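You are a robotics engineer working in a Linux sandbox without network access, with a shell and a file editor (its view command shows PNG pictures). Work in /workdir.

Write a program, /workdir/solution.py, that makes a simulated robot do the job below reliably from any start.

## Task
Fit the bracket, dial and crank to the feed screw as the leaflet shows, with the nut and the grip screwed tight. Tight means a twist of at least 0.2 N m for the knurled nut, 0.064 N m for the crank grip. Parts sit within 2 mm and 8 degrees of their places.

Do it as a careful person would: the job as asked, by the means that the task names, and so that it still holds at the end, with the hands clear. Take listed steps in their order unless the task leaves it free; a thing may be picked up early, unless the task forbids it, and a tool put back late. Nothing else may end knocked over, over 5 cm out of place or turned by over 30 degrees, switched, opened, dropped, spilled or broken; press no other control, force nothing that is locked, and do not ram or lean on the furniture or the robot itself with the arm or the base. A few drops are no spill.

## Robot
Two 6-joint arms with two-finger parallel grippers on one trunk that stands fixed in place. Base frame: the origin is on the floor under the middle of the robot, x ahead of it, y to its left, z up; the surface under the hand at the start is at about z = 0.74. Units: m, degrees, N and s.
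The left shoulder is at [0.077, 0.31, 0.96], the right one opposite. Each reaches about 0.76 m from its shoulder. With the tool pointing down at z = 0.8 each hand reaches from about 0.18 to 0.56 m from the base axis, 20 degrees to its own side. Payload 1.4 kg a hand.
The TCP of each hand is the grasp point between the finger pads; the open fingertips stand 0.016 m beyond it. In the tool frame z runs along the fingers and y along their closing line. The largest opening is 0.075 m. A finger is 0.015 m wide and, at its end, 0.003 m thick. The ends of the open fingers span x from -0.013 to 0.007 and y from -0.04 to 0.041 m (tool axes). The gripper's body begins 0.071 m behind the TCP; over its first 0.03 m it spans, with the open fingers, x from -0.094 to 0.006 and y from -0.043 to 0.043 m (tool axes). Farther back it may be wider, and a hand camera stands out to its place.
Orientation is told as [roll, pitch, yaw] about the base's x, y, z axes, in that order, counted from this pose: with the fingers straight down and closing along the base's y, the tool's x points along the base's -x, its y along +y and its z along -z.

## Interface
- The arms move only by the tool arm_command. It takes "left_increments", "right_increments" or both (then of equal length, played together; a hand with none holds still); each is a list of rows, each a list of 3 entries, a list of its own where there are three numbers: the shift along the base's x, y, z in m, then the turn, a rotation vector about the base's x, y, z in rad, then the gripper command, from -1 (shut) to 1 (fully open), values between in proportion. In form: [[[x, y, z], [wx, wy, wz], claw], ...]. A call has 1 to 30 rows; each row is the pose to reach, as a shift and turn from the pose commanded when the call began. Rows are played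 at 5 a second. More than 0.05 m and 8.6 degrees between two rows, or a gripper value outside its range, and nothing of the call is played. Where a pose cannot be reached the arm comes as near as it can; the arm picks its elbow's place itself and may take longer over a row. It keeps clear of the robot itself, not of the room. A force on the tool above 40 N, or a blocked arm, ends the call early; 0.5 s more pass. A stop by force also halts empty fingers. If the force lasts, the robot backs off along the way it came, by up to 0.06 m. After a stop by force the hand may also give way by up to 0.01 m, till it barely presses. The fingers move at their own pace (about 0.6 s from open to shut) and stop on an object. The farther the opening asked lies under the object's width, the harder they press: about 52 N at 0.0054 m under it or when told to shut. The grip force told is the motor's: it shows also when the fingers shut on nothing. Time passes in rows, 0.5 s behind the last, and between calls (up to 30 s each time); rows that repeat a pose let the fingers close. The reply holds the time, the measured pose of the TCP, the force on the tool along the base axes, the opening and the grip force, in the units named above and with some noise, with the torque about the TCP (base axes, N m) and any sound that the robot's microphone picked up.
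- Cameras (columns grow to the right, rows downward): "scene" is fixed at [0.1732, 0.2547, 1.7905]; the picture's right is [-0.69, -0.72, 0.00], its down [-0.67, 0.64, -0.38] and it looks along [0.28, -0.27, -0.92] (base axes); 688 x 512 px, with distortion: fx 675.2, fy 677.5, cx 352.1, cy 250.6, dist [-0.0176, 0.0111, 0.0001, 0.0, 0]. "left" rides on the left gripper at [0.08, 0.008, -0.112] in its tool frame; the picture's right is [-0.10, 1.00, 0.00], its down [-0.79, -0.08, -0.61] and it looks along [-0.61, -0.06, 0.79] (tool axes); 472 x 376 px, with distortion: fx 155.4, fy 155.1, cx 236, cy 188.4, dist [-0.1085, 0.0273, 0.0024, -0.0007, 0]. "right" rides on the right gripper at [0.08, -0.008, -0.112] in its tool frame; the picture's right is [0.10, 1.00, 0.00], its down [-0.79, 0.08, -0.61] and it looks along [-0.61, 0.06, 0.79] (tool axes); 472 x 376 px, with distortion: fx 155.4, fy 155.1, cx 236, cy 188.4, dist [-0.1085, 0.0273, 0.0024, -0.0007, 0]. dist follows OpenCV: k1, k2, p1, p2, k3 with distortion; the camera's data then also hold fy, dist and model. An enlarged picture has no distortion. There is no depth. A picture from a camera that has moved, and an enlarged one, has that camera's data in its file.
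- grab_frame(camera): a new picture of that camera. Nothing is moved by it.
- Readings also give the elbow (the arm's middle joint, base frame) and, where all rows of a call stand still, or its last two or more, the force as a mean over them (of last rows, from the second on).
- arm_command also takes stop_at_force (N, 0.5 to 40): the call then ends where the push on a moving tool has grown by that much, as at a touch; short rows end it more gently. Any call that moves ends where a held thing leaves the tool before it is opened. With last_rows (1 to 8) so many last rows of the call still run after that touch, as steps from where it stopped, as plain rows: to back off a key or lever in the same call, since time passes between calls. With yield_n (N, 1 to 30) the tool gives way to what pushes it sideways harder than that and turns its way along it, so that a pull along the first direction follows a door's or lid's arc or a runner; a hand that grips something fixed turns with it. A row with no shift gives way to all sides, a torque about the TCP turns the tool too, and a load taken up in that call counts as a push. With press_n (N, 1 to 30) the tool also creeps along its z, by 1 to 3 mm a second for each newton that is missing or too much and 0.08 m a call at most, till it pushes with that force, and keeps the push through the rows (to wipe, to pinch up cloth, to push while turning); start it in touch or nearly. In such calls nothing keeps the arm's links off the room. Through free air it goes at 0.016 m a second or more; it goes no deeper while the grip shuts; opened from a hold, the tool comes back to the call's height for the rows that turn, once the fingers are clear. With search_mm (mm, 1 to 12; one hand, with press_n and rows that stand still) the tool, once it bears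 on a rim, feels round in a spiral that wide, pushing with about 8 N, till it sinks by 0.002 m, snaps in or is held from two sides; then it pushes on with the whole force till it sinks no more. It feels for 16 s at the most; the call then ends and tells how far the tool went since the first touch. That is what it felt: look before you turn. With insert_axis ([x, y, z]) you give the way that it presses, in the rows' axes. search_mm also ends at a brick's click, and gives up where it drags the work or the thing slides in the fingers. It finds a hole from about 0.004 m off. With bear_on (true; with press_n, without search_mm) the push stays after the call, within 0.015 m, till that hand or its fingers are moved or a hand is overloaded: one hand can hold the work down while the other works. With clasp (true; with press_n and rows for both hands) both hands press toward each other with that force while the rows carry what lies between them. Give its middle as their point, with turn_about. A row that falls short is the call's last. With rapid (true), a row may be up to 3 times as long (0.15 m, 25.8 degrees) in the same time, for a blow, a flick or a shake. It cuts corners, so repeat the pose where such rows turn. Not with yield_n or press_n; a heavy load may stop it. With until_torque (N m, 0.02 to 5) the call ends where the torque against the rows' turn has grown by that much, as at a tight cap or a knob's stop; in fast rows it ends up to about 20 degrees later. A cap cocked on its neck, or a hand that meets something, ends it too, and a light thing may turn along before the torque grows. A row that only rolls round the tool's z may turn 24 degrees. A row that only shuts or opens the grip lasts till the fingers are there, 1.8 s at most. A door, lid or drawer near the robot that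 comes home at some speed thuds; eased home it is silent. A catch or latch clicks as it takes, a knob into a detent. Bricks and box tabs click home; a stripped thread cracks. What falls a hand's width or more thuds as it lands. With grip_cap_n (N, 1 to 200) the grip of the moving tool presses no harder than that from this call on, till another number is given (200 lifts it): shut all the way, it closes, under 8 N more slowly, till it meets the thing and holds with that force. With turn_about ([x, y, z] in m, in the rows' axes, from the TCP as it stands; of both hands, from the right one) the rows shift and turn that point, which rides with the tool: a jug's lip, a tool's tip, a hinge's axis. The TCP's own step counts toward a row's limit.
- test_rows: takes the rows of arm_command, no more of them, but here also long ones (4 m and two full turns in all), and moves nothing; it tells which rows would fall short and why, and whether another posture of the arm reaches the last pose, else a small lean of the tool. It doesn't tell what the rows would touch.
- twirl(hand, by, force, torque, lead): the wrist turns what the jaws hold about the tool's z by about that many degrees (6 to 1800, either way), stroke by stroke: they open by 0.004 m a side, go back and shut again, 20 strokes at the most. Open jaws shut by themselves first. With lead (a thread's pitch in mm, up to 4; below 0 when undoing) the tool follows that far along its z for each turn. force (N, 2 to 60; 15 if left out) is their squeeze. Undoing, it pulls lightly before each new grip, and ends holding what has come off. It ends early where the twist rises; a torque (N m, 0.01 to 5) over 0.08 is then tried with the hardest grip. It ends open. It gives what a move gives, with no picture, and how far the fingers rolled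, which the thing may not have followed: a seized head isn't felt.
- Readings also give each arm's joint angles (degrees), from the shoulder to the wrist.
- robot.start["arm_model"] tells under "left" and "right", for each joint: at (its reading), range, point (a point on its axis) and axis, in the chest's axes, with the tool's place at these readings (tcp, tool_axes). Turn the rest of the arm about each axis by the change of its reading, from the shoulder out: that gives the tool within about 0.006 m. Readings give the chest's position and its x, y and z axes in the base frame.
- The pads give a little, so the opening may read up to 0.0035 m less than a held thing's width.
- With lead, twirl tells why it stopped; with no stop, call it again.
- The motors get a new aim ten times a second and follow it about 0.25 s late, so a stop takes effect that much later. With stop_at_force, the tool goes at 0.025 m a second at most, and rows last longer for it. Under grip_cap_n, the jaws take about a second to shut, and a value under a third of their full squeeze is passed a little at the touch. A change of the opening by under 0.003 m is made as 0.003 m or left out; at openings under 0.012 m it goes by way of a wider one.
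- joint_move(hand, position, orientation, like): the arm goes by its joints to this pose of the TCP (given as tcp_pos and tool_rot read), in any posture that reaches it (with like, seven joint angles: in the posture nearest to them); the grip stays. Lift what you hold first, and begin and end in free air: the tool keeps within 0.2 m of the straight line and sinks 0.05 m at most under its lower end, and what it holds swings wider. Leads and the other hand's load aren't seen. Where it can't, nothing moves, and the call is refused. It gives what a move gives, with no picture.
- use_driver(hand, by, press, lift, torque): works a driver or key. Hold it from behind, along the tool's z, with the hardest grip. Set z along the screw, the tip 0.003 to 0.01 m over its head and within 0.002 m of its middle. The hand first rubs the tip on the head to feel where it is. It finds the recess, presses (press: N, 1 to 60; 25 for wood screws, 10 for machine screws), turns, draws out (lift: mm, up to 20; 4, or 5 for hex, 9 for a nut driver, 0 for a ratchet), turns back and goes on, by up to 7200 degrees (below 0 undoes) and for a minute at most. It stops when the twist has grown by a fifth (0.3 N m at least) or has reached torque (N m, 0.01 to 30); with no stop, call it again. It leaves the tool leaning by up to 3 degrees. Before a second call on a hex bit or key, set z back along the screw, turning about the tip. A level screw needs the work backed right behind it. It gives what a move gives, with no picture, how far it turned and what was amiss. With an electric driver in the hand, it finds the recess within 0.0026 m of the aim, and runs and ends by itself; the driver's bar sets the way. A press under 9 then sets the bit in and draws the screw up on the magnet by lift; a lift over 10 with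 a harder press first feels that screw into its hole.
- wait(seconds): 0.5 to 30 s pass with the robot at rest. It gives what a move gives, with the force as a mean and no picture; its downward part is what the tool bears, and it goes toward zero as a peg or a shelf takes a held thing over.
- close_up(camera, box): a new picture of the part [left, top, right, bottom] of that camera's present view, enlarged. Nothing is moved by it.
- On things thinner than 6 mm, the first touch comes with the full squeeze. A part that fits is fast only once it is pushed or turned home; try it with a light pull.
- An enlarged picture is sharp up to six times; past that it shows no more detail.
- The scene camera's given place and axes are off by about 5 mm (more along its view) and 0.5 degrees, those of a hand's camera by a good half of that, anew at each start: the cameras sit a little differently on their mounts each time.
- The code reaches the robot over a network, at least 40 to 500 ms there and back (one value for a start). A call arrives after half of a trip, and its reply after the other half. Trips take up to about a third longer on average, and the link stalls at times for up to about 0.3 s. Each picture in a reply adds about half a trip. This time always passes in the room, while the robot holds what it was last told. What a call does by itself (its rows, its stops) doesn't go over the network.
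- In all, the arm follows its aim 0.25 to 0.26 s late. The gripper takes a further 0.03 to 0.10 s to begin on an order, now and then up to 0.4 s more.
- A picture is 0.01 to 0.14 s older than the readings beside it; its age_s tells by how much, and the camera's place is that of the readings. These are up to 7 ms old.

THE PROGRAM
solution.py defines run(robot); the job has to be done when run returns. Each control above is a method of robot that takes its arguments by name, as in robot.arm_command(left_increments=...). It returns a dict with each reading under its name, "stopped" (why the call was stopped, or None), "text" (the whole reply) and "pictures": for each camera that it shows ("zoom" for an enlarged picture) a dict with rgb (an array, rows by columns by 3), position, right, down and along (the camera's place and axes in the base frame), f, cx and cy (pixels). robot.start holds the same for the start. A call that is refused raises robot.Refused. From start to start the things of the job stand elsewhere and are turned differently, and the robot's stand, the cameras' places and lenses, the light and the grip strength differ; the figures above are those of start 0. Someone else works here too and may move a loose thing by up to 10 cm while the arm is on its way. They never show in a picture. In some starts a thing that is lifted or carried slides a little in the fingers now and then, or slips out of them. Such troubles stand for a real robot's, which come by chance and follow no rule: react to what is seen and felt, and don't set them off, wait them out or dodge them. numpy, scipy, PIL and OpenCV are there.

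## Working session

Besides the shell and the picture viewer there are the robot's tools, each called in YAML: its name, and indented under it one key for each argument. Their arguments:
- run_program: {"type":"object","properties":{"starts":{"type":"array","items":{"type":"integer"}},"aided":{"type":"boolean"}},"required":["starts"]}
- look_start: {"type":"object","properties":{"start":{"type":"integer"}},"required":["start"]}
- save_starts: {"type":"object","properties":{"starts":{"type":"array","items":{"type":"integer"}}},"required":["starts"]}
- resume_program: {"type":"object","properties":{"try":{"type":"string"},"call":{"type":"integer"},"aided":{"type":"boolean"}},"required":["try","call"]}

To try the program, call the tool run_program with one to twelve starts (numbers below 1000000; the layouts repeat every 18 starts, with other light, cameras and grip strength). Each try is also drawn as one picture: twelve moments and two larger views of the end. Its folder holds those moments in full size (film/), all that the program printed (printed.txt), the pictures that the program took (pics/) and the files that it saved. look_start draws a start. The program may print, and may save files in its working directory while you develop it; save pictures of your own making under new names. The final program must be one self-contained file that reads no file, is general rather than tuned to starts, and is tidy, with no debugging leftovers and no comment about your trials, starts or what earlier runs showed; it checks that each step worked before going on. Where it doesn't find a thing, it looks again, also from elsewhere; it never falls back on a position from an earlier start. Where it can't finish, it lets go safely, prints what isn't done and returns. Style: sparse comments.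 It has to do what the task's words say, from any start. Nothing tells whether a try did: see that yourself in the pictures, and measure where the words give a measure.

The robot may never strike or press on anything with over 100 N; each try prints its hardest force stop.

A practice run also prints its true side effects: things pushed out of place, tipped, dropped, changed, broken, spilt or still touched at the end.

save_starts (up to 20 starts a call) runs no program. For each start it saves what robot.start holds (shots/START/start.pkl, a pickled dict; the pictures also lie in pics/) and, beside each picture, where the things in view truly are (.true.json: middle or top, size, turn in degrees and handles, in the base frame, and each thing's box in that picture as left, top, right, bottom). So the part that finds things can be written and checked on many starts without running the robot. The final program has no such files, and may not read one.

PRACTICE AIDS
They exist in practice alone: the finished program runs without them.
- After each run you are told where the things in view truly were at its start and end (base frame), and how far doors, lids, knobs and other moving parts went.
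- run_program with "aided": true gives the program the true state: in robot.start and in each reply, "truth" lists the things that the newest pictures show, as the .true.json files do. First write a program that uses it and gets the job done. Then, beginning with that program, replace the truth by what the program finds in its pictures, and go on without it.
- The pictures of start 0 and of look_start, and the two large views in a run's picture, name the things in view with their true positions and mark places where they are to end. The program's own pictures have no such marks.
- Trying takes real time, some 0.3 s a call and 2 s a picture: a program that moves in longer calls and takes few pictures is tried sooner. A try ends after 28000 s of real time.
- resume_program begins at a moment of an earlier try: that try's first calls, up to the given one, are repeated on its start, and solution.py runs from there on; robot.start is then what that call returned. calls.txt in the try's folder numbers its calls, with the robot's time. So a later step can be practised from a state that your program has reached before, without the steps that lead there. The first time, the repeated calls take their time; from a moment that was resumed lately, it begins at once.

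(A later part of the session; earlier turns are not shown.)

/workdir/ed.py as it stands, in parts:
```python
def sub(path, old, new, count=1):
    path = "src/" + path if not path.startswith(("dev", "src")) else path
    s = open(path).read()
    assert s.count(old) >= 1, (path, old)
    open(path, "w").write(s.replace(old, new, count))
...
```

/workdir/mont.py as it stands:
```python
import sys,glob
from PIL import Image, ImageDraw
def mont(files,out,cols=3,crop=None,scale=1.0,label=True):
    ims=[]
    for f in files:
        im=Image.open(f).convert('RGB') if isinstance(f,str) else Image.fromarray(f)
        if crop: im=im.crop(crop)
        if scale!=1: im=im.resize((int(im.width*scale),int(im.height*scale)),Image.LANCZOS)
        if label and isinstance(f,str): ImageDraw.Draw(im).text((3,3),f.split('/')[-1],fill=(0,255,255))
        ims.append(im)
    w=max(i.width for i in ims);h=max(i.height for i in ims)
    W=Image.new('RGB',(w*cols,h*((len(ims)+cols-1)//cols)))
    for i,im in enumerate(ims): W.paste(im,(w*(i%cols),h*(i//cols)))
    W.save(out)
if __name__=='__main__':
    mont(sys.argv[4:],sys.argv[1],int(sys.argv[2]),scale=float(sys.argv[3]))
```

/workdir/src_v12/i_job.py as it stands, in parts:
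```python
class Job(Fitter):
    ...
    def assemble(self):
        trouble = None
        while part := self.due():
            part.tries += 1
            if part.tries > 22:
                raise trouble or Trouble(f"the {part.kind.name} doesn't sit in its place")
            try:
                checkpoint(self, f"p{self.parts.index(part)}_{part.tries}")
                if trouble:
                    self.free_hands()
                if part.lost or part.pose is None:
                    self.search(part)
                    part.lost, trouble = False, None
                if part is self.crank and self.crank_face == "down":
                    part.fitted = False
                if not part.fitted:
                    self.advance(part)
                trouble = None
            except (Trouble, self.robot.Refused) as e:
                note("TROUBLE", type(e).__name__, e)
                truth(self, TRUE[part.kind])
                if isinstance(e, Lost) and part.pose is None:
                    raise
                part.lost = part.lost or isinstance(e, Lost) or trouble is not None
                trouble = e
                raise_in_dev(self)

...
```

run_program:
  starts: [500,501,502,503,504,505,506,507,508,509,510,511]
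  aided: false

```text
start 500: the program ran to its end; ended at 1866 s after 977 calls; force stops 0; side effects: none; picture: runs/075_start500/film.png
truly, at the start (base frame, m): thrust race middle [0.365, 0.175, 0.766], turned -90.0 degrees; thrust race middle [0.365, 0.235, 0.766], turned -90.0 degrees; screw bracket middle [0.559, 0.353, 0.765], turned -46.0 degrees; dial hub middle [0.439, 0.358, 0.768], turned 146.0 degrees; graduated dial middle [0.375, 0.315, 0.764], turned -90.0 degrees; fibre washer middle [0.365, -0.045, 0.764], turned -90.0 degrees; crank arm middle [0.48, -0.099, 0.768], turned -90.0 degrees; black washer middle [0.365, -0.11, 0.764], turned -90.0 degrees; knurled nut middle [0.421, -0.114, 0.763], turned 117.0 degrees; crank grip middle [0.48, -0.205, 0.788], turned -90.0 degrees; feed screw middle [0.48, 0.065, 0.845], turned -90.0 degrees; feed screw board middle [0.445, 0.065, 0.758], turned -90.0 degrees
truly, at the end (base frame, m): thrust race middle [0.48, 0.064, 0.851], turned -110.0 degrees; thrust race middle [0.48, 0.064, 0.876], turned -121.0 degrees; screw bracket middle [0.48, 0.064, 0.866], turned -92.0 degrees; dial hub middle [0.48, 0.065, 0.894], turned 95.0 degrees; graduated dial middle [0.48, 0.065, 0.893], turned -122.0 degrees; fibre washer middle [0.48, 0.065, 0.904], turned -102.0 degrees; crank arm middle [0.479, 0.051, 0.913], turned -92.0 degrees; black washer middle [0.48, 0.065, 0.921], turned -98.0 degrees; knurled nut middle [0.479, 0.064, 0.93], turned 54.0 degrees; crank grip middle [0.478, 0.02, 0.938], turned -27.0 degrees
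The nut took a twist of 0.61 N m.
The grip took a twist of 0.35 N m.

start 501: the program ran to its end; ended at 1620 s after 1059 calls; force stops 0; side effects: none; picture: runs/075_start501/film.png
truly, at the start (base frame, m): thrust race middle [0.415, 0.125, 0.766], turned -90.0 degrees; thrust race middle [0.415, 0.185, 0.766], turned -90.0 degrees; screw bracket middle [0.501, 0.137, 0.765], turned 89.0 degrees; dial hub middle [0.564, 0.316, 0.768], turned 175.0 degrees; graduated dial middle [0.455, 0.325, 0.764], turned 162.0 degrees; fibre washer middle [0.415, -0.095, 0.764], turned -90.0 degrees; crank arm middle [0.53, -0.149, 0.768], turned -90.0 degrees; black washer middle [0.415, -0.16, 0.764], turned -90.0 degrees; knurled nut middle [0.526, -0.304, 0.763], turned 12.0 degrees; crank grip middle [0.53, -0.255, 0.788], turned -90.0 degrees
truly, at the end (base frame, m): thrust race middle [0.53, 0.015, 0.851], turned -110.0 degrees; thrust race middle [0.53, 0.014, 0.876], turned -111.0 degrees; screw bracket middle [0.53, 0.015, 0.866], turned 90.0 degrees; dial hub middle [0.529, 0.015, 0.894], turned 134.0 degrees; graduated dial middle [0.529, 0.015, 0.893], turned 120.0 degrees; fibre washer middle [0.529, 0.015, 0.904], turned -92.0 degrees; crank arm middle [0.529, 0.002, 0.913], turned -92.0 degrees; black washer middle [0.53, 0.015, 0.921], turned -83.0 degrees; knurled nut middle [0.529, 0.015, 0.93], turned -41.0 degrees; crank grip middle [0.528, -0.029, 0.938], turned -25.0 degrees
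The nut took a twist of 0.41 N m.
The grip took a twist of 0.24 N m.

start 502: the program ran to its end; ended at 1656 s after 1079 calls; force stops 0; side effects: none; picture: runs/075_start502/film.png
truly, at the start (base frame, m): thrust race middle [0.415, 0.175, 0.766], turned -90.0 degrees; thrust race middle [0.415, 0.235, 0.766], turned -90.0 degrees; screw bracket middle [0.341, 0.2, 0.759], turned 120.0 degrees; dial hub middle [0.573, 0.318, 0.768], turned 104.0 degrees; graduated dial middle [0.416, 0.375, 0.764], turned 24.0 degrees; fibre washer middle [0.415, -0.045, 0.764], turned -90.0 degrees; crank arm middle [0.53, -0.099, 0.768], turned -90.0 degrees; black washer middle [0.415, -0.11, 0.764], turned -90.0 degrees; knurled nut middle [0.595, -0.041, 0.763], turned 52.0 degrees; crank grip middle [0.53, -0.205, 0.788], turned -90.0 degrees; feed screw middle [0.53, 0.065, 0.845], turned -90.0 degrees; feed screw board middle [0.495, 0.065, 0.758], turned -90.0 degrees
truly, at the end (base frame, m): screw bracket middle [0.53, 0.065, 0.866], turned 90.0 degrees; graduated dial middle [0.529, 0.065, 0.893], turned -28.0 degrees; fibre washer middle [0.529, 0.065, 0.904], turned -102.0 degrees; crank arm middle [0.529, 0.051, 0.913], turned -91.0 degrees; black washer middle [0.53, 0.065, 0.921], turned -83.0 degrees; knurled nut middle [0.529, 0.065, 0.93], turned -42.0 degrees; crank grip middle [0.528, 0.021, 0.938], turned -40.0 degrees
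The nut took a twist of 0.57 N m.
The grip took a twist of 0.29 N m.

start 503: the program ran to its end; ended at 1679 s after 908 calls; force stops 0; side effects: none; picture: runs/075_start503/film.png
truly, at the start (base frame, m): thrust race middle [0.365, 0.125, 0.766], turned -90.0 degrees; thrust race middle [0.365, 0.185, 0.766], turned -90.0 degrees; screw bracket middle [0.289, 0.012, 0.761], turned -178.0 degrees; dial hub middle [0.412, 0.357, 0.768], turned -13.0 degrees; graduated dial middle [0.501, 0.294, 0.764], turned -61.0 degrees; fibre washer middle [0.365, -0.095, 0.764], turned -90.0 degrees; crank arm middle [0.48, -0.149, 0.768], turned -90.0 degrees; black washer middle [0.365, -0.16, 0.764], turned -90.0 degrees; knurled nut middle [0.574, -0.165, 0.763], turned 148.0 degrees; crank grip middle [0.48, -0.255, 0.788], turned -90.0 degrees; feed screw middle [0.48, 0.015, 0.845], turned -90.0 degrees; feed screw board middle [0.445, 0.015, 0.758], turned -90.0 degrees
truly, at the end (base frame, m): thrust race middle [0.48, 0.014, 0.851], turned -100.0 degrees; thrust race middle [0.48, 0.015, 0.876], turned -110.0 degrees; screw bracket middle [0.48, 0.015, 0.866], turned -91.0 degrees; dial hub middle [0.48, 0.015, 0.894], turned -63.0 degrees; graduated dial middle [0.48, 0.015, 0.893], turned -102.0 degrees; fibre washer middle [0.48, 0.015, 0.904], turned -81.0 degrees; crank arm middle [0.48, 0.001, 0.913], turned -90.0 degrees; black washer middle [0.48, 0.015, 0.921], turned -73.0 degrees; knurled nut middle [0.48, 0.014, 0.93], turned 79.0 degrees; crank grip middle [0.48, -0.029, 0.938], turned -27.0 degrees
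The nut took a twist of 0.44 N m.
The grip took a twist of 0.24 N m.

start 504: the program ran to its end; ended at 1581 s after 975 calls; force stops 0; side effects: none; picture: runs/075_start504/film.png
truly, at the start (base frame, m): thrust race middle [0.365, 0.025, 0.766], turned -90.0 degrees; thrust race middle [0.365, 0.085, 0.766], turned -90.0 degrees; screw bracket middle [0.44, 0.041, 0.765], turned 139.0 degrees; dial hub middle [0.365, 0.239, 0.768], turned -8.0 degrees; graduated dial middle [0.541, 0.21, 0.764], turned -85.0 degrees; fibre washer middle [0.365, -0.195, 0.764], turned -90.0 degrees; crank arm middle [0.48, -0.249, 0.768], turned -90.0 degrees; black washer middle [0.365, -0.26, 0.764], turned -90.0 degrees; knurled nut middle [0.556, -0.176, 0.763], turned -171.0 degrees; crank grip middle [0.48, -0.355, 0.788], turned -90.0 degrees; feed screw middle [0.48, -0.085, 0.845], turned -90.0 degrees; feed screw board middle [0.445, -0.085, 0.758], turned -90.0 degrees
truly, at the end (base frame, m): thrust race middle [0.48, -0.085, 0.851], turned -90.0 degrees; thrust race middle [0.48, -0.085, 0.876], turned -111.0 degrees; screw bracket middle [0.48, -0.085, 0.866], turned 89.0 degrees; dial hub middle [0.48, -0.085, 0.894], turned -39.0 degrees; graduated dial middle [0.48, -0.085, 0.893], turned -116.0 degrees; fibre washer middle [0.48, -0.085, 0.904], turned -79.0 degrees; crank arm middle [0.48, -0.099, 0.913], turned -91.0 degrees; black washer middle [0.48, -0.085, 0.921], turned -74.0 degrees; knurled nut middle [0.48, -0.085, 0.93], turned 130.0 degrees; crank grip middle [0.479, -0.129, 0.938], turned -5.0 degrees
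The nut took a twist of 0.41 N m.
The grip took a twist of 0.27 N m.

start 505: the program ran to its end; ended at 1893 s after 1029 calls; force stops 0; side effects: none; picture: runs/075_start505/film.png
truly, at the start (base frame, m): thrust race middle [0.365, 0.225, 0.766], turned -90.0 degrees; thrust race middle [0.365, 0.285, 0.766], turned -90.0 degrees; screw bracket middle [0.513, 0.219, 0.765], turned 124.0 degrees; dial hub middle [0.477, 0.41, 0.768], turned 99.0 degrees; graduated dial middle [0.399, 0.424, 0.764], turned -19.0 degrees; fibre washer middle [0.365, 0.005, 0.764], turned -90.0 degrees; crank arm middle [0.48, -0.048, 0.768], turned -90.0 degrees; black washer middle [0.365, -0.06, 0.764], turned -90.0 degrees; knurled nut middle [0.269, -0.056, 0.747], turned 57.0 degrees; crank grip middle [0.48, -0.155, 0.788], turned -90.0 degrees; feed screw middle [0.48, 0.115, 0.845], turned -90.0 degrees; feed screw board middle [0.445, 0.115, 0.758], turned -90.0 degrees
truly, at the end (base frame, m): thrust race middle [0.48, 0.114, 0.851], turned -120.0 degrees; thrust race middle [0.48, 0.115, 0.876], turned -132.0 degrees; screw bracket middle [0.48, 0.115, 0.866], turned 88.0 degrees; dial hub middle [0.48, 0.115, 0.894], turned 39.0 degrees; graduated dial middle [0.48, 0.115, 0.893], turned -80.0 degrees; fibre washer middle [0.48, 0.115, 0.904], turned -90.0 degrees; crank arm middle [0.48, 0.101, 0.913], turned -92.0 degrees; black washer middle [0.48, 0.115, 0.921], turned -82.0 degrees; knurled nut middle [0.48, 0.115, 0.93], turned -25.0 degrees; crank grip middle [0.479, 0.071, 0.938], turned -36.0 degrees; feed screw middle [0.48, 0.115, 0.845], turned -90.0 degrees; feed screw board middle [0.445, 0.115, 0.758], turned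 -90.0 degrees
The nut took a twist of 0.60 N m.
The grip took a twist of 0.24 N m.

start 506: the program ran to its end; ended at 1594 s after 961 calls; force stops 0; side effects: none; picture: runs/075_start506/film.png
truly, at the start (base frame, m): thrust race middle [0.415, 0.075, 0.766], turned -90.0 degrees; thrust race middle [0.415, 0.135, 0.766], turned -90.0 degrees; screw bracket middle [0.375, 0.254, 0.765], turned 32.0 degrees; dial hub middle [0.488, 0.185, 0.768], turned -91.0 degrees; graduated dial middle [0.512, 0.283, 0.764], turned -72.0 degrees; fibre washer middle [0.415, -0.145, 0.764], turned -90.0 degrees; crank arm middle [0.53, -0.199, 0.768], turned -90.0 degrees; black washer middle [0.415, -0.21, 0.764], turned -90.0 degrees; knurled nut middle [0.575, -0.221, 0.763], turned -163.0 degrees; crank grip middle [0.53, -0.305, 0.788], turned -90.0 degrees; feed screw middle [0.53, -0.035, 0.845], turned -90.0 degrees; feed screw board middle [0.495, -0.035, 0.758], turned -90.0 degrees
truly, at the end (base frame, m): thrust race middle [0.53, -0.035, 0.851], turned -91.0 degrees; thrust race middle [0.53, -0.035, 0.876], turned -112.0 degrees; screw bracket middle [0.53, -0.036, 0.866], turned 89.0 degrees; dial hub middle [0.53, -0.035, 0.894], turned -121.0 degrees; graduated dial middle [0.529, -0.035, 0.893], turned -113.0 degrees; fibre washer middle [0.529, -0.035, 0.904], turned -76.0 degrees; crank arm middle [0.53, -0.049, 0.913], turned -91.0 degrees; black washer middle [0.53, -0.035, 0.921], turned -74.0 degrees; knurled nut middle [0.53, -0.036, 0.93], turned 135.0 degrees; crank grip middle [0.529, -0.079, 0.938], turned -15.0 degrees
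The nut took a twist of 0.56 N m.
The grip took a twist of 0.14 N m.

start 507: the program ran to its end; ended at 1873 s after 1116 calls; force stops 0; side effects: none; picture: runs/075_start507/film.png
truly, at the start (base frame, m): thrust race middle [0.415, 0.025, 0.766], turned -90.0 degrees; thrust race middle [0.415, 0.085, 0.766], turned -90.0 degrees; screw bracket middle [0.596, 0.159, 0.765], turned 15.0 degrees; dial hub middle [0.435, 0.239, 0.768], turned -86.0 degrees; graduated dial middle [0.569, 0.253, 0.764], turned 137.0 degrees; fibre washer middle [0.415, -0.195, 0.764], turned -90.0 degrees; crank arm middle [0.53, -0.249, 0.768], turned -90.0 degrees; black washer middle [0.415, -0.26, 0.764], turned -90.0 degrees; knurled nut middle [0.627, -0.343, 0.763], turned -45.0 degrees; crank grip middle [0.53, -0.355, 0.788], turned -90.0 degrees
truly, at the end (base frame, m): thrust race middle [0.53, -0.086, 0.851], turned -101.0 degrees; thrust race middle [0.53, -0.085, 0.876], turned -112.0 degrees; screw bracket middle [0.53, -0.085, 0.866], turned -92.0 degrees; dial hub middle [0.53, -0.085, 0.894], turned -123.0 degrees; graduated dial middle [0.53, -0.085, 0.893], turned 118.0 degrees; fibre washer middle [0.53, -0.085, 0.904], turned -80.0 degrees; crank arm middle [0.53, -0.099, 0.913], turned -90.0 degrees; black washer middle [0.53, -0.085, 0.921], turned -73.0 degrees; knurled nut middle [0.53, -0.086, 0.93], turned -95.0 degrees; crank grip middle [0.53, -0.13, 0.938], turned -4.0 degrees
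The nut took a twist of 0.55 N m.
The grip took a twist of 0.13 N m.

start 508: the program ran to its end; ended at 2425 s after 1295 calls; force stops 0; side effects: none; picture: runs/075_start508/film.png
truly, at the start (base frame, m): thrust race middle [0.365, 0.025, 0.766], turned -90.0 degrees; thrust race middle [0.365, 0.085, 0.766], turned -90.0 degrees; screw bracket middle [0.309, 0.186, 0.765], turned -103.0 degrees; dial hub middle [0.513, 0.225, 0.768], turned 5.0 degrees; graduated dial middle [0.391, 0.219, 0.764], turned 1.0 degrees; fibre washer middle [0.365, -0.195, 0.764], turned -90.0 degrees; crank arm middle [0.48, -0.249, 0.768], turned -90.0 degrees; black washer middle [0.365, -0.26, 0.764], turned -90.0 degrees; knurled nut middle [0.328, -0.062, 0.763], turned -170.0 degrees; crank grip middle [0.48, -0.355, 0.788], turned -90.0 degrees; feed screw middle [0.48, -0.085, 0.845], turned -90.0 degrees; feed screw board middle [0.445, -0.085, 0.758], turned -90.0 degrees
truly, at the end (base frame, m): thrust race middle [0.48, -0.085, 0.876], turned -91.0 degrees; thrust race middle [0.48, -0.086, 0.851], turned -110.0 degrees; screw bracket middle [0.48, -0.085, 0.866], turned -90.0 degrees; dial hub middle [0.48, -0.085, 0.894], turned -25.0 degrees; graduated dial middle [0.479, -0.085, 0.893], turned -29.0 degrees; fibre washer middle [0.479, -0.085, 0.904], turned -81.0 degrees; crank arm middle [0.48, -0.099, 0.913], turned -91.0 degrees; black washer middle [0.48, -0.085, 0.921], turned -73.0 degrees; knurled nut middle [0.48, -0.085, 0.93], turned 102.0 degrees; crank grip middle [0.479, -0.129, 0.938], turned -5.0 degrees
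The nut took a twist of 0.44 N m.
The grip took a twist of 0.19 N m.

start 509: the program ran to its end; ended at 2021 s after 1091 calls; force stops 0; side effects: none; picture: runs/075_start509/film.png
truly, at the start (base frame, m): thrust race middle [0.465, 0.125, 0.766], turned -90.0 degrees; thrust race middle [0.465, 0.185, 0.766], turned -90.0 degrees; screw bracket middle [0.439, 0.032, 0.765], turned 53.0 degrees; dial hub middle [0.626, 0.231, 0.768], turned -4.0 degrees; graduated dial middle [0.472, 0.302, 0.764], turned 38.0 degrees; fibre washer middle [0.465, -0.095, 0.764], turned -90.0 degrees; crank arm middle [0.58, -0.148, 0.768], turned -90.0 degrees; black washer middle [0.465, -0.16, 0.764], turned -90.0 degrees; knurled nut middle [0.434, -0.309, 0.763], turned 101.0 degrees; crank grip middle [0.58, -0.255, 0.788], turned -90.0 degrees
truly, at the end (base frame, m): thrust race middle [0.58, 0.015, 0.851], turned -110.0 degrees; thrust race middle [0.58, 0.015, 0.876], turned -100.0 degrees; screw bracket middle [0.58, 0.015, 0.866], turned 92.0 degrees; dial hub middle [0.58, 0.016, 0.894], turned -45.0 degrees; graduated dial middle [0.58, 0.016, 0.893], turned -26.0 degrees; fibre washer middle [0.58, 0.016, 0.904], turned -79.0 degrees; crank arm middle [0.58, 0.002, 0.913], turned -90.0 degrees; black washer middle [0.58, 0.015, 0.921], turned -71.0 degrees; knurled nut middle [0.58, 0.015, 0.93], turned 35.0 degrees; crank grip middle [0.58, -0.029, 0.938], turned -63.0 degrees
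The nut took a twist of 0.51 N m.
The grip took a twist of 0.27 N m.

start 510: the program ran to its end; ended at 1762 s after 942 calls; force stops 0; side effects: none; picture: runs/075_start510/film.png
truly, at the start (base frame, m): thrust race middle [0.415, 0.075, 0.766], turned -90.0 degrees; thrust race middle [0.415, 0.135, 0.766], turned -90.0 degrees; screw bracket middle [0.406, -0.066, 0.765], turned 147.0 degrees; dial hub middle [0.456, 0.309, 0.768], turned -88.0 degrees; graduated dial middle [0.425, 0.215, 0.764], turned -90.0 degrees; fibre washer middle [0.415, -0.145, 0.764], turned -90.0 degrees; crank arm middle [0.53, -0.199, 0.768], turned -90.0 degrees; black washer middle [0.415, -0.21, 0.764], turned -90.0 degrees; knurled nut middle [0.59, -0.174, 0.763], turned -58.0 degrees; crank grip middle [0.53, -0.305, 0.788], turned -90.0 degrees; feed screw middle [0.53, -0.035, 0.845], turned -90.0 degrees; feed screw board middle [0.495, -0.035, 0.758], turned -90.0 degrees
truly, at the end (base frame, m): thrust race middle [0.53, -0.035, 0.851], turned -105.0 degrees; thrust race middle [0.53, -0.036, 0.876], turned -111.0 degrees; screw bracket middle [0.53, -0.036, 0.866], turned 92.0 degrees; dial hub middle [0.53, -0.035, 0.894], turned -129.0 degrees; graduated dial middle [0.529, -0.035, 0.893], turned -122.0 degrees; fibre washer middle [0.529, -0.035, 0.904], turned -81.0 degrees; crank arm middle [0.53, -0.049, 0.913], turned -91.0 degrees; black washer middle [0.53, -0.035, 0.921], turned -76.0 degrees; knurled nut middle [0.53, -0.036, 0.93], turned -120.0 degrees; crank grip middle [0.529, -0.079, 0.938], turned -16.0 degrees
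The nut took a twist of 0.37 N m.
The grip took a twist of 0.23 N m.

start 511: the program ran to its end; ended at 1658 s after 1062 calls; force stops 0; side effects: none; picture: runs/075_start511/film.png
truly, at the start (base frame, m): thrust race middle [0.415, 0.075, 0.766], turned -90.0 degrees; thrust race middle [0.415, 0.135, 0.766], turned -90.0 degrees; screw bracket middle [0.547, 0.067, 0.765], turned -43.0 degrees; dial hub middle [0.526, 0.275, 0.768], turned 115.0 degrees; graduated dial middle [0.425, 0.215, 0.764], turned -90.0 degrees; fibre washer middle [0.415, -0.145, 0.764], turned -90.0 degrees; crank arm middle [0.53, -0.199, 0.768], turned -90.0 degrees; black washer middle [0.415, -0.21, 0.764], turned -90.0 degrees; knurled nut middle [0.419, 0.003, 0.763], turned -35.0 degrees; crank grip middle [0.53, -0.305, 0.788], turned -90.0 degrees; feed screw middle [0.53, -0.035, 0.845], turned -90.0 degrees; feed screw board middle [0.495, -0.035, 0.758], turned -90.0 degrees
truly, at the end (base frame, m): thrust race middle [0.53, -0.035, 0.876], turned -101.0 degrees; thrust race middle [0.53, -0.035, 0.851], turned -111.0 degrees; screw bracket middle [0.53, -0.035, 0.866], turned -92.0 degrees; dial hub middle [0.53, -0.035, 0.894], turned 74.0 degrees; graduated dial middle [0.529, -0.034, 0.893], turned -121.0 degrees; fibre washer middle [0.529, -0.035, 0.904], turned -81.0 degrees; crank arm middle [0.53, -0.048, 0.913], turned -91.0 degrees; black washer middle [0.53, -0.035, 0.921], turned -73.0 degrees; knurled nut middle [0.53, -0.035, 0.93], turned -124.0 degrees; crank grip middle [0.529, -0.079, 0.938], turned -14.0 degrees
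The nut took a twist of 0.52 N m.
The grip took a twist of 0.21 N m.
```

View /workdir/runs/075_start508/film.png

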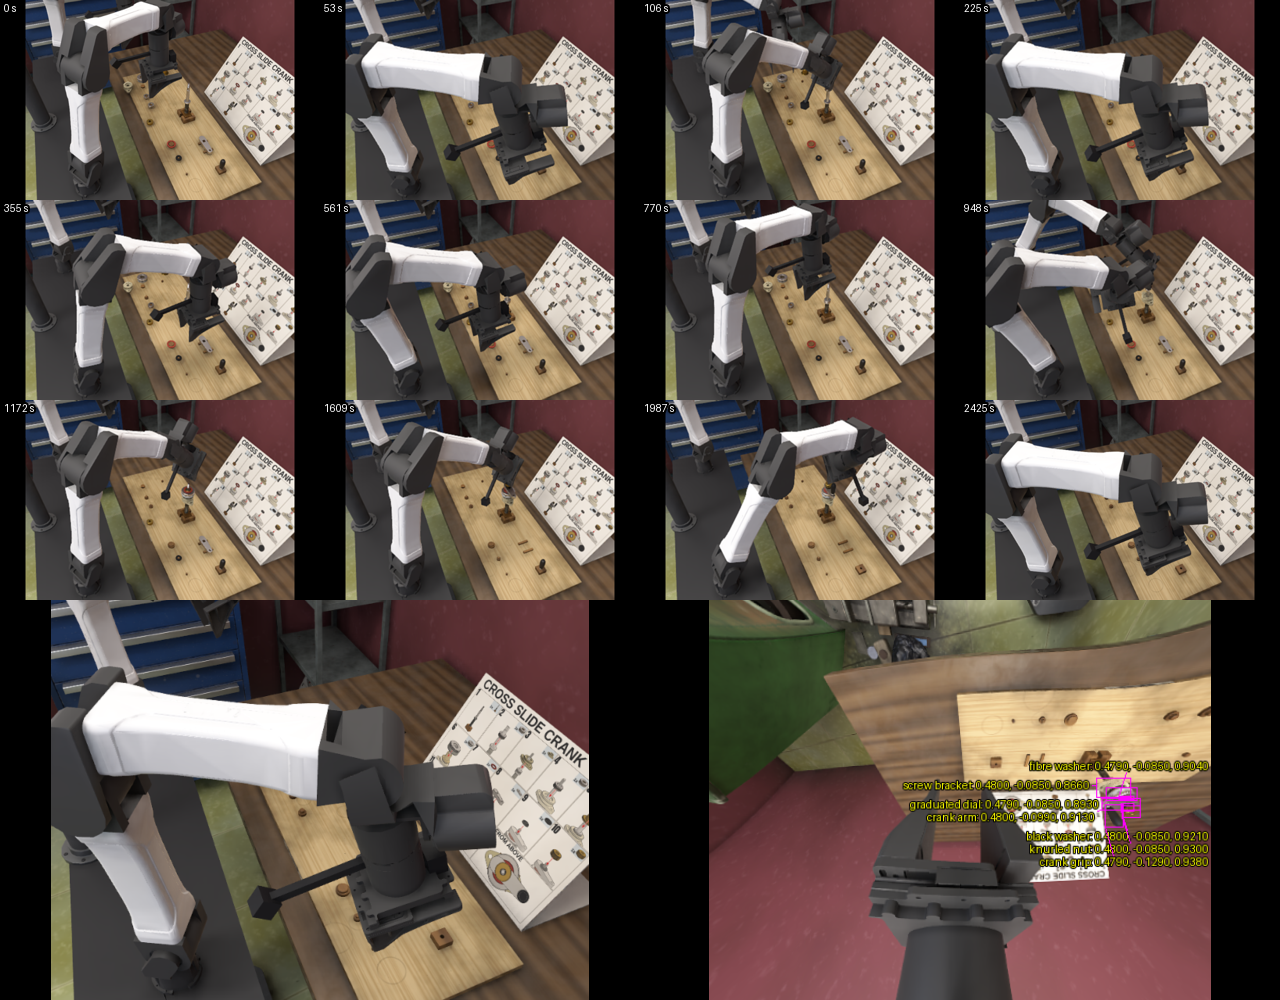

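```bash
cd /workdir && ls runs/075_start508 runs/075_start508/film && ls | grep -i -E "leaf" | head
```

```text
runs/075_start508:
calls.txt
film
film.png
pics
printed.txt
solution.py

runs/075_start508/film:
00_0s.png
01_53s.png
02_106s.png
03_225s.png
04_355s.png
05_561s.png
06_770s.png
07_948s.png
08_1172s.png
09_1609s.png
10_1987s.png
11_2425s.png
```

```bash
cd /workdir && ls | head -150 | tr '\n' ' '; echo; ls runs | head -20 | tr '\n' ' '; echo; head -30 runs/075_start508/calls.txt | cut -c1-220; ls runs/075_start508/pics | tail -8
```

```text
base.py build.sh c1.out c2.out clean.py clean_v10.py clean_v12.py dev.py devnote.py dims.py e0.py e1.py e10.py e11.py e12.py e13.py e14.py e15.py e16.py e17.py e18.py e19.py e2.py e20.py e21.py e22.py e23.py e24.py e25.py e26.py e27.py e28.py e29.py e3.py e30.py e4.py e40.py e41.py e42.py e43.py e44.py e45.py e5.py e6.py e7.py e8.py e9.py ed.py err.pkl err1.py err2.py final.py fing.py fing2.py hand.pkl kin.py lg.py lib0.py m.png mont.py nf.sh nuts.pkl p1.py p2.py p3.py pfit.py pics plot.py raw.py reach.py rs.sh rs2.sh runs shots show.sh show_starts.py solution.py src src_v1 src_v10 src_v11 src_v12 src_v2 src_v3 src_v4 src_v5 src_v6 src_v7 src_v8 src_v9 st.py start0 steer.pkl steer2.pkl survey.pkl t1.py t10.out t10.py t11.py t12.py t13.py t14.py t15.py t16.py t17.py t18.py t19.py t2.py t20.py t21.py t22.py t23.py t24.py t25.py t26.py t27.py t28.py t29.py t3.py t30.py t31.py t32.py t33.py t34.py t35.py t36.py t4.py t40.py t41.py t42.py t43.py t44.py t45.py t46.py t47.py t48.py t5.py t50.py t51.py t52.py t53.py t54.py t55.py t56.py t57.py t58.py t59.py t6.py t60.py t61.py 
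001_start0 003_start13 003_start17 003_start6 005_start12 006_start0 007_start0 008_start12 008_start14 008_start15 008_start17 008_start26 008_start8 009_start0 009_start26 010_start18 010_start19 010_start23 010_start27 010_start28 
1 2.3 s arm_command
2 4.8 s arm_command
3 5.1 s grab_frame
4 5.6 s grab_frame
5 9.7 s arm_command
6 10.0 s grab_frame
7 10.6 s close_up
8 11.1 s close_up
9 14.5 s arm_command
10 14.9 s grab_frame
11 15.4 s close_up
12 15.8 s close_up
13 19.5 s arm_command
14 22.1 s arm_command
15 22.4 s grab_frame
16 24.5 s close_up
17 25.4 s close_up
18 25.9 s close_up
19 26.4 s close_up
20 26.9 s close_up
21 31.4 s arm_command
22 34.6 s arm_command
23 34.9 s grab_frame
24 36.6 s close_up
25 37.2 s close_up
26 37.7 s close_up
27 41.2 s arm_command
28 46.3 s arm_command
29 46.6 s grab_frame
30 47.3 s close_up
968_zoom.json
968_zoom.png
978_zoom.json
978_zoom.png
987_zoom.json
987_zoom.png
996_zoom.json
996_zoom.png
```

```bash
cd /workdir && ls runs/001_start0/pics | grep png | tr '\n' ' '; echo; ls pics | head -30 | tr '\n' ' '; echo; for s in 500 503 508 509; do ls runs/075_start$s/pics | grep zoom.png | sort -n | tail -2 | tr '\n' ' '; echo; done; sed -n 1,60p src/c_parts.py
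```

```text
001_zoom.png 002_zoom.png 003_zoom.png 004_zoom.png 005_zoom.png 007_zoom.png 008_zoom.png 
a.png b.png c.png d.png starts0.png starts1.png startsb0.png 
1036_zoom.png 1042_zoom.png 
963_zoom.png 969_zoom.png 
1355_zoom.png 1361_zoom.png 
1151_zoom.png 1156_zoom.png 


def hull_of(*circles):
    a = np.arange(40) * np.pi / 20
    points = np.concatenate([np.c_[x + r * np.cos(a), r * np.sin(a)] for x, r in circles])
    return points[ConvexHull(points).vertices]


def washer(radius, height, bore, edge):
    return Shape().lathe([(bore, 0), (radius - edge, 0), (radius, edge), (radius, height - edge),
                          (radius - edge, height), (bore, height), (bore, 0)])


def bracket():
    s = Shape(2).lathe([(0, 8), (22, 8), (22, 19.3), (21.3, 20), (13.7, 20), (13.7, 16)], solid=False)
    s.lathe([(14.7, 16), (6.35, 16), (6.35, 0)]).prism(hull_of((0, 23), (30.2, 8.9), (-30.2, 8.9)), 0, 8)
    for x in (30.2, -30.2):
        s.lathe([(4.4, 8), (3.4, 8), (3.4, 0)], at=(x, 0))
    return s.block([(*p, z) for p in hull_of((0, 22)) for z in (8, 16)])


def crank():
    s = Shape().prism(hull_of((-13.4, 12.3), (44, 9.05)), 0, 12).box(-4.6, 4.6, -4.6, 4.6, 0, 12, hole=True)
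    return s.lathe([(4.5, 12), (3.5, 12), (3.5, 0)], at=(THROW / MM, 0))


def board():
    s = Shape(6).box(-175, 105, -360, 360, -15, 0, foot=False)
    s.step = 2
    s.box(-14, 14, -284, -256, 0, 14)
    for sy in (1, -1):
        s.box(-26.4, 26.4, *sorted((sy * 22.4, sy * 32.4)), 0, 22)
        for sx in (1, -1):
            s.box(*sorted((sx * 16.4, sx * 26.4)), *sorted((sy * 6, sy * 22.4)), 0, 22)
    return s


def rack():
    """What the holders hide."""
    s, a = Shape(), (np.arange(12) + 0.5) * np.pi / 6
    out = np.c_[np.cos(a), np.sin(a)]
    for x, y, *half, radius, foot, top in HOLDERS / MM:
        s.block([(*p, z) for p in np.sign(out) * half + out * (radius + 2) + [x, y] for z in (foot - 1, top + 1)])
    return s


def screw():
    s = Shape(2).box(-16, 16, -22, 22, 0, 26)
    s.step = 1
    s.lathe([(0, 26), (7.8, 26), (7.8, 86), (13, 86), (13, 92), (6, 92), (6, 149.6), (4.2, 150.6)])
    s.box(-4.15, 4.15, -4.15, 4.15, 150.6, 163).step = 0.6
    return s.lathe([(0, 163), (3.8, 163), (3.8, 178.3), (3.05, 181), (0, 181)])


@lru_cache(None)
def hand(opening):
    """What a hand hides, for an opening in mm."""
    s = Shape()
    for side in (1, -1):
        s.block([(x, side * (opening / 2 + y), z) for x, y, z in
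```

```bash
cd /workdir && python mont.py m.png 4 0.7 runs/001_start0/pics/00[1-8]_zoom.png runs/075_start500/pics/1042_zoom.png runs/075_start503/pics/969_zoom.png runs/075_start508/pics/1361_zoom.png runs/075_start509/pics/1156_zoom.png; python -c "
from PIL import Image; print(Image.open('/workdir/m.png').size)"
```

```text
(1924, 1071)
```

View /workdir/m.png

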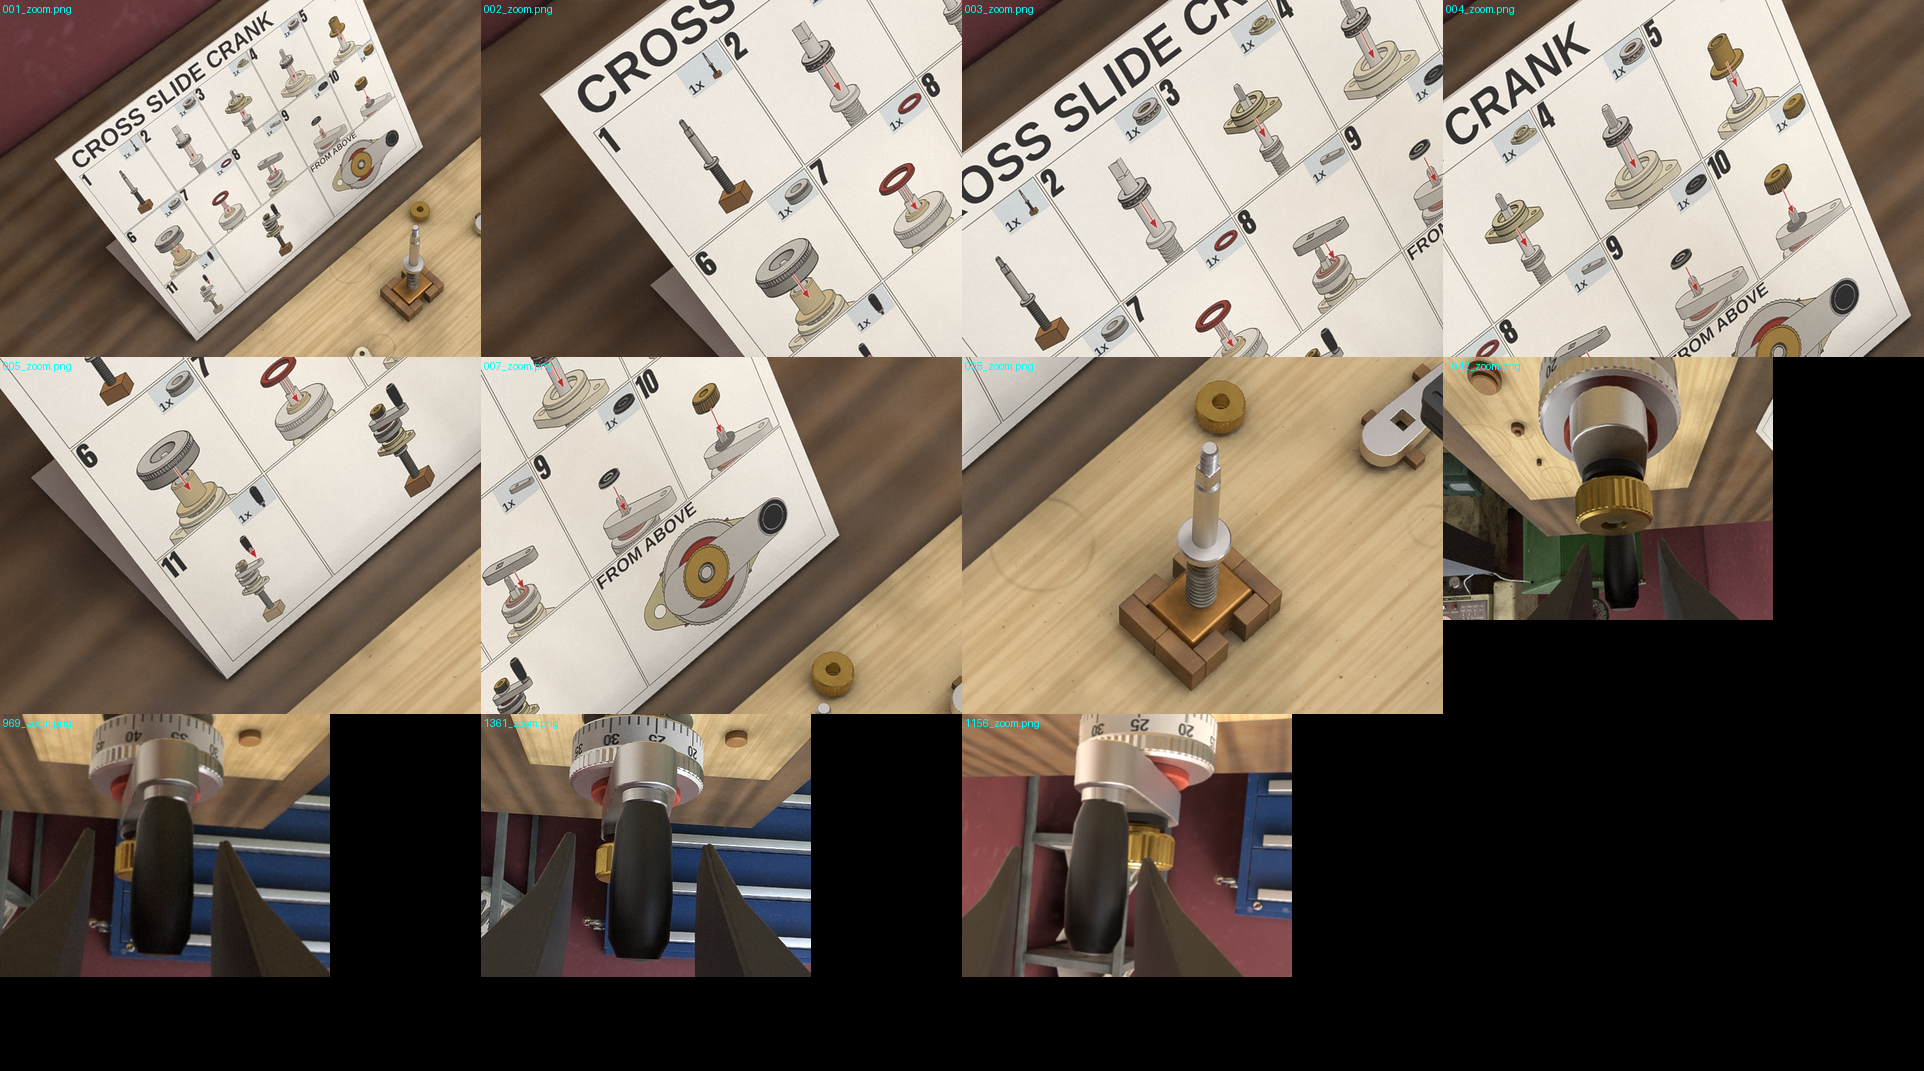

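```bash
cd /workdir && cat runs/075_start5*/calls.txt | awk '{$1="";$2="";print}' | sort | uniq -c | sort -rn | head; cat runs/075_start508/printed.txt | cut -c1-200 | head; grep -n "stopped\|slip\|left the" solution.py | head -20
```

```text
   9010   s arm_command
   2859   s close_up
    625   s grab_frame
The nut took a twist of 0.44 N m.
The grip took a twist of 0.19 N m.
862:            stopped = reply["stopped"] or next((str(v) for k, v in reply.items() if "out of reach" in k), None)
864:            if stopped or hold > 1 and i + 30 >= len(reads) and norm(gap(self.command, self.read)[:3]) > 0.009:
867:            if stopped:
868:                return stopped
907:                raise Lost(f"the {part.kind.name} has left the fingers")
1465:            stopped = arm.follow(path, 0.03 * pace, 0.11 * pace, hold=2)
1466:            if not stopped or norm(gap(goal, arm.pose)[:3]) < 0.012:
1468:            if "other arm" not in stopped or polite:
1471:        raise Trouble(f"the {arm.side} arm was stopped on its way: {stopped}")
2210:            stopped = arc.turn(yaw, sink=sink)
2212:            if stopped or twist > 0.05 + 0.4 * thread.tight:
```

```bash
cd /workdir && sed -n 1,40p solution.py; grep -n "#" solution.py | cut -c1-170 | head -80
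```

```text
from contextlib import suppress
from dataclasses import dataclass
from functools import cached_property, lru_cache
from itertools import product

import cv2
import numpy as np
from scipy.linalg import block_diag
from scipy.spatial import ConvexHull, cKDTree
from scipy.spatial.distance import cdist
from scipy.spatial.transform import Rotation

MM = 1e-3
UP = np.array([0.0, 0.0, 1.0])
TOOL_DOWN = np.diag([-1.0, 1.0, -1.0])
STRAIGHT_ELBOW = 14


def rot(vec):
    return Rotation.from_rotvec(vec).as_matrix()


def rotvec(R):
    return Rotation.from_matrix(R).as_rotvec()


def rot_z(deg):
    return rot(UP * np.radians(deg))


def unit(v):
    return v / np.maximum(np.linalg.norm(v, axis=-1, keepdims=True), 1e-12)


def square(M):
    u, _, vt = np.linalg.svd(M)
    return u @ vt


def norm(v):
106:        self.edges = np.zeros((0, 4, 3))    # point, tangent and the normals of both faces
108:        self.cones = np.zeros((0, 6))       # axis x and y, radius, height, normal's r and z
633:    width: float            # between the fingers
634:    hold: float             # how high the fingers' lowest corner goes
635:    bulk: tuple             # upright cylinders that hold it: x, radius, top
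636:    face: tuple             # inner and outer radius of its top
637:    colour: tuple           # red and blue over green, and brightness: logs, against the board's
638:    period: float = 0       # the turn after which it looks the same; 0 where it is round
639:    flange: float = 0       # between the fingers when it is upside down, where that is much more
645:    tight: float            # the twist asked for, N m
646:    squeeze: float          # N
649:# What stands fixed: middle, half sides, corner radius, foot and top, from the screw's foot (the trunk: from the floor).
662:SQUARE_TOP = 0.1645     # the height over the board from which the crank turns freely
686:# The tilts at which a part can lie and has another outline than upright.
738:    # How far each joint trails its aim: by friction, and by this share of its step in a row.
748:        self.load = self.held = None    # the part between the fingers, and its pose in the tool's frame
749:        self.span = 0.0                 # how wide that part is where it is held
1080:    seat: float             # height of its foot over the board once fitted
1082:    home: np.ndarray = None     # where it was last picked up
1083:    last: np.ndarray = None     # the point where it was before it got lost
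1087:    doubted: tuple = ()         # places where it seemed to be but couldn't be had
1142:    # Seeing
1305:                found.append((pose, support - 0.2 * (kind is BRACKET)))     # its bare underside matches too easily
1347:        # A bright part that leans mirrors the room, so its colour tells nothing.
1375:    # Keeping clear
1513:    target: np.ndarray      # where the part is to go
1514:    ferry: bool = False     # whether that is only a halt on the board
1529:        swerve = (0, 50, -50)[part.tries // 3 % 3]      # after some tries, come from another side
1613:                # A nut that stood on its head is left leaning a little that way, and drops flat when let go.
1627:            if ease.max() < 3:      # cramped: one finger goes close by the part, or both stop short
1929:        self.yaw = self.door = door     # the turn at which the hand can come and go
1931:        self.feet = np.tile(foot, (len(self.stops), 1))     # where the hand finds the part from each
1932:        self.idle = np.zeros(len(self.stops))               # the twist that the joints' friction shows there
2069:        narrows = 0.158 if part.kind in (DIAL, FIBRE) else 0.171    # just over where the bore becomes a close fit
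2075:        # A touch from above drives the soft hand forward, so the aim is a little short.
2090:                slack = 0.02 if foot < 0.146 else 0.003     # on the plain shaft it slides the last bit by itself
2282:        self.crank_face = "up"      # both faces look alike, so it is "unknown" after a fall, and may prove "down"
```

```bash
cd /workdir && python - <<'E'
from ed import sub
sub('src/i_job.py', """                    raise
                part.lost = part.lost or""", """                    raise
                print(f"Trying again, as {e}.")
                part.lost = part.lost or""")
E
python clean.py solution.py && diff clean_v12.py solution.py; cp solution.py clean_v13.py; cp -r src src_v13
```

```text
once []
2410 lines; long: 0
2378a2379
>                 print(f"Trying again, as {e}.")
```

```bash
cd /workdir && cmp solution.py clean_v13.py && python -c "import ast;ast.parse(open('solution.py').read());print('ok')" && sed -n 2355,2410p solution.py && ls runs | tail -2
```

```text
ok
        if self.crank.fitted and self.crank_face == "unknown":
            return self.parts[-1]
        return next((p for p in self.parts if not p.fitted), None)

    def assemble(self):
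        trouble = None
        while part := self.due():
            part.tries += 1
            if part.tries > 22:
                raise trouble or Trouble(f"the {part.kind.name} doesn't sit in its place")
            try:
                if trouble:
                    self.free_hands()
                if part.lost or part.pose is None:
                    self.search(part)
                    part.lost, trouble = False, None
                if part is self.crank and self.crank_face == "down":
                    part.fitted = False
                if not part.fitted:
                    self.advance(part)
                trouble = None
            except (Trouble, self.robot.Refused) as e:
                if isinstance(e, Lost) and part.pose is None:
                    raise
                print(f"Trying again, as {e}.")
                part.lost = part.lost or isinstance(e, Lost) or trouble is not None
                trouble = e

    def finish(self):
        for again in (False, True):
            try:
                return self.centre_crank()
            except (Trouble, self.robot.Refused) as trouble:
                if again:
                    raise Trouble(f"the crank isn't straight on its square, as {trouble}")
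                self.free_hands()

    def withdraw(self):
        if self.base is not None:
            self.free_hands()
            for arm in self.arms:
                self.park(arm)


def run(robot):
    job = Job(robot)
    try:
        job.prepare()
        job.assemble()
        job.finish()
    except (Trouble, robot.Refused) as trouble:
        print(f"Stopped: {trouble}. Not fitted:", ", ".join(p.kind.name for p in job.parts if not p.fitted) or "none")
    try:
        job.withdraw()
    except (Trouble, robot.Refused) as trouble:
        print(f"The hands aren't quite clear: {trouble}")
075_start510
075_start511
```

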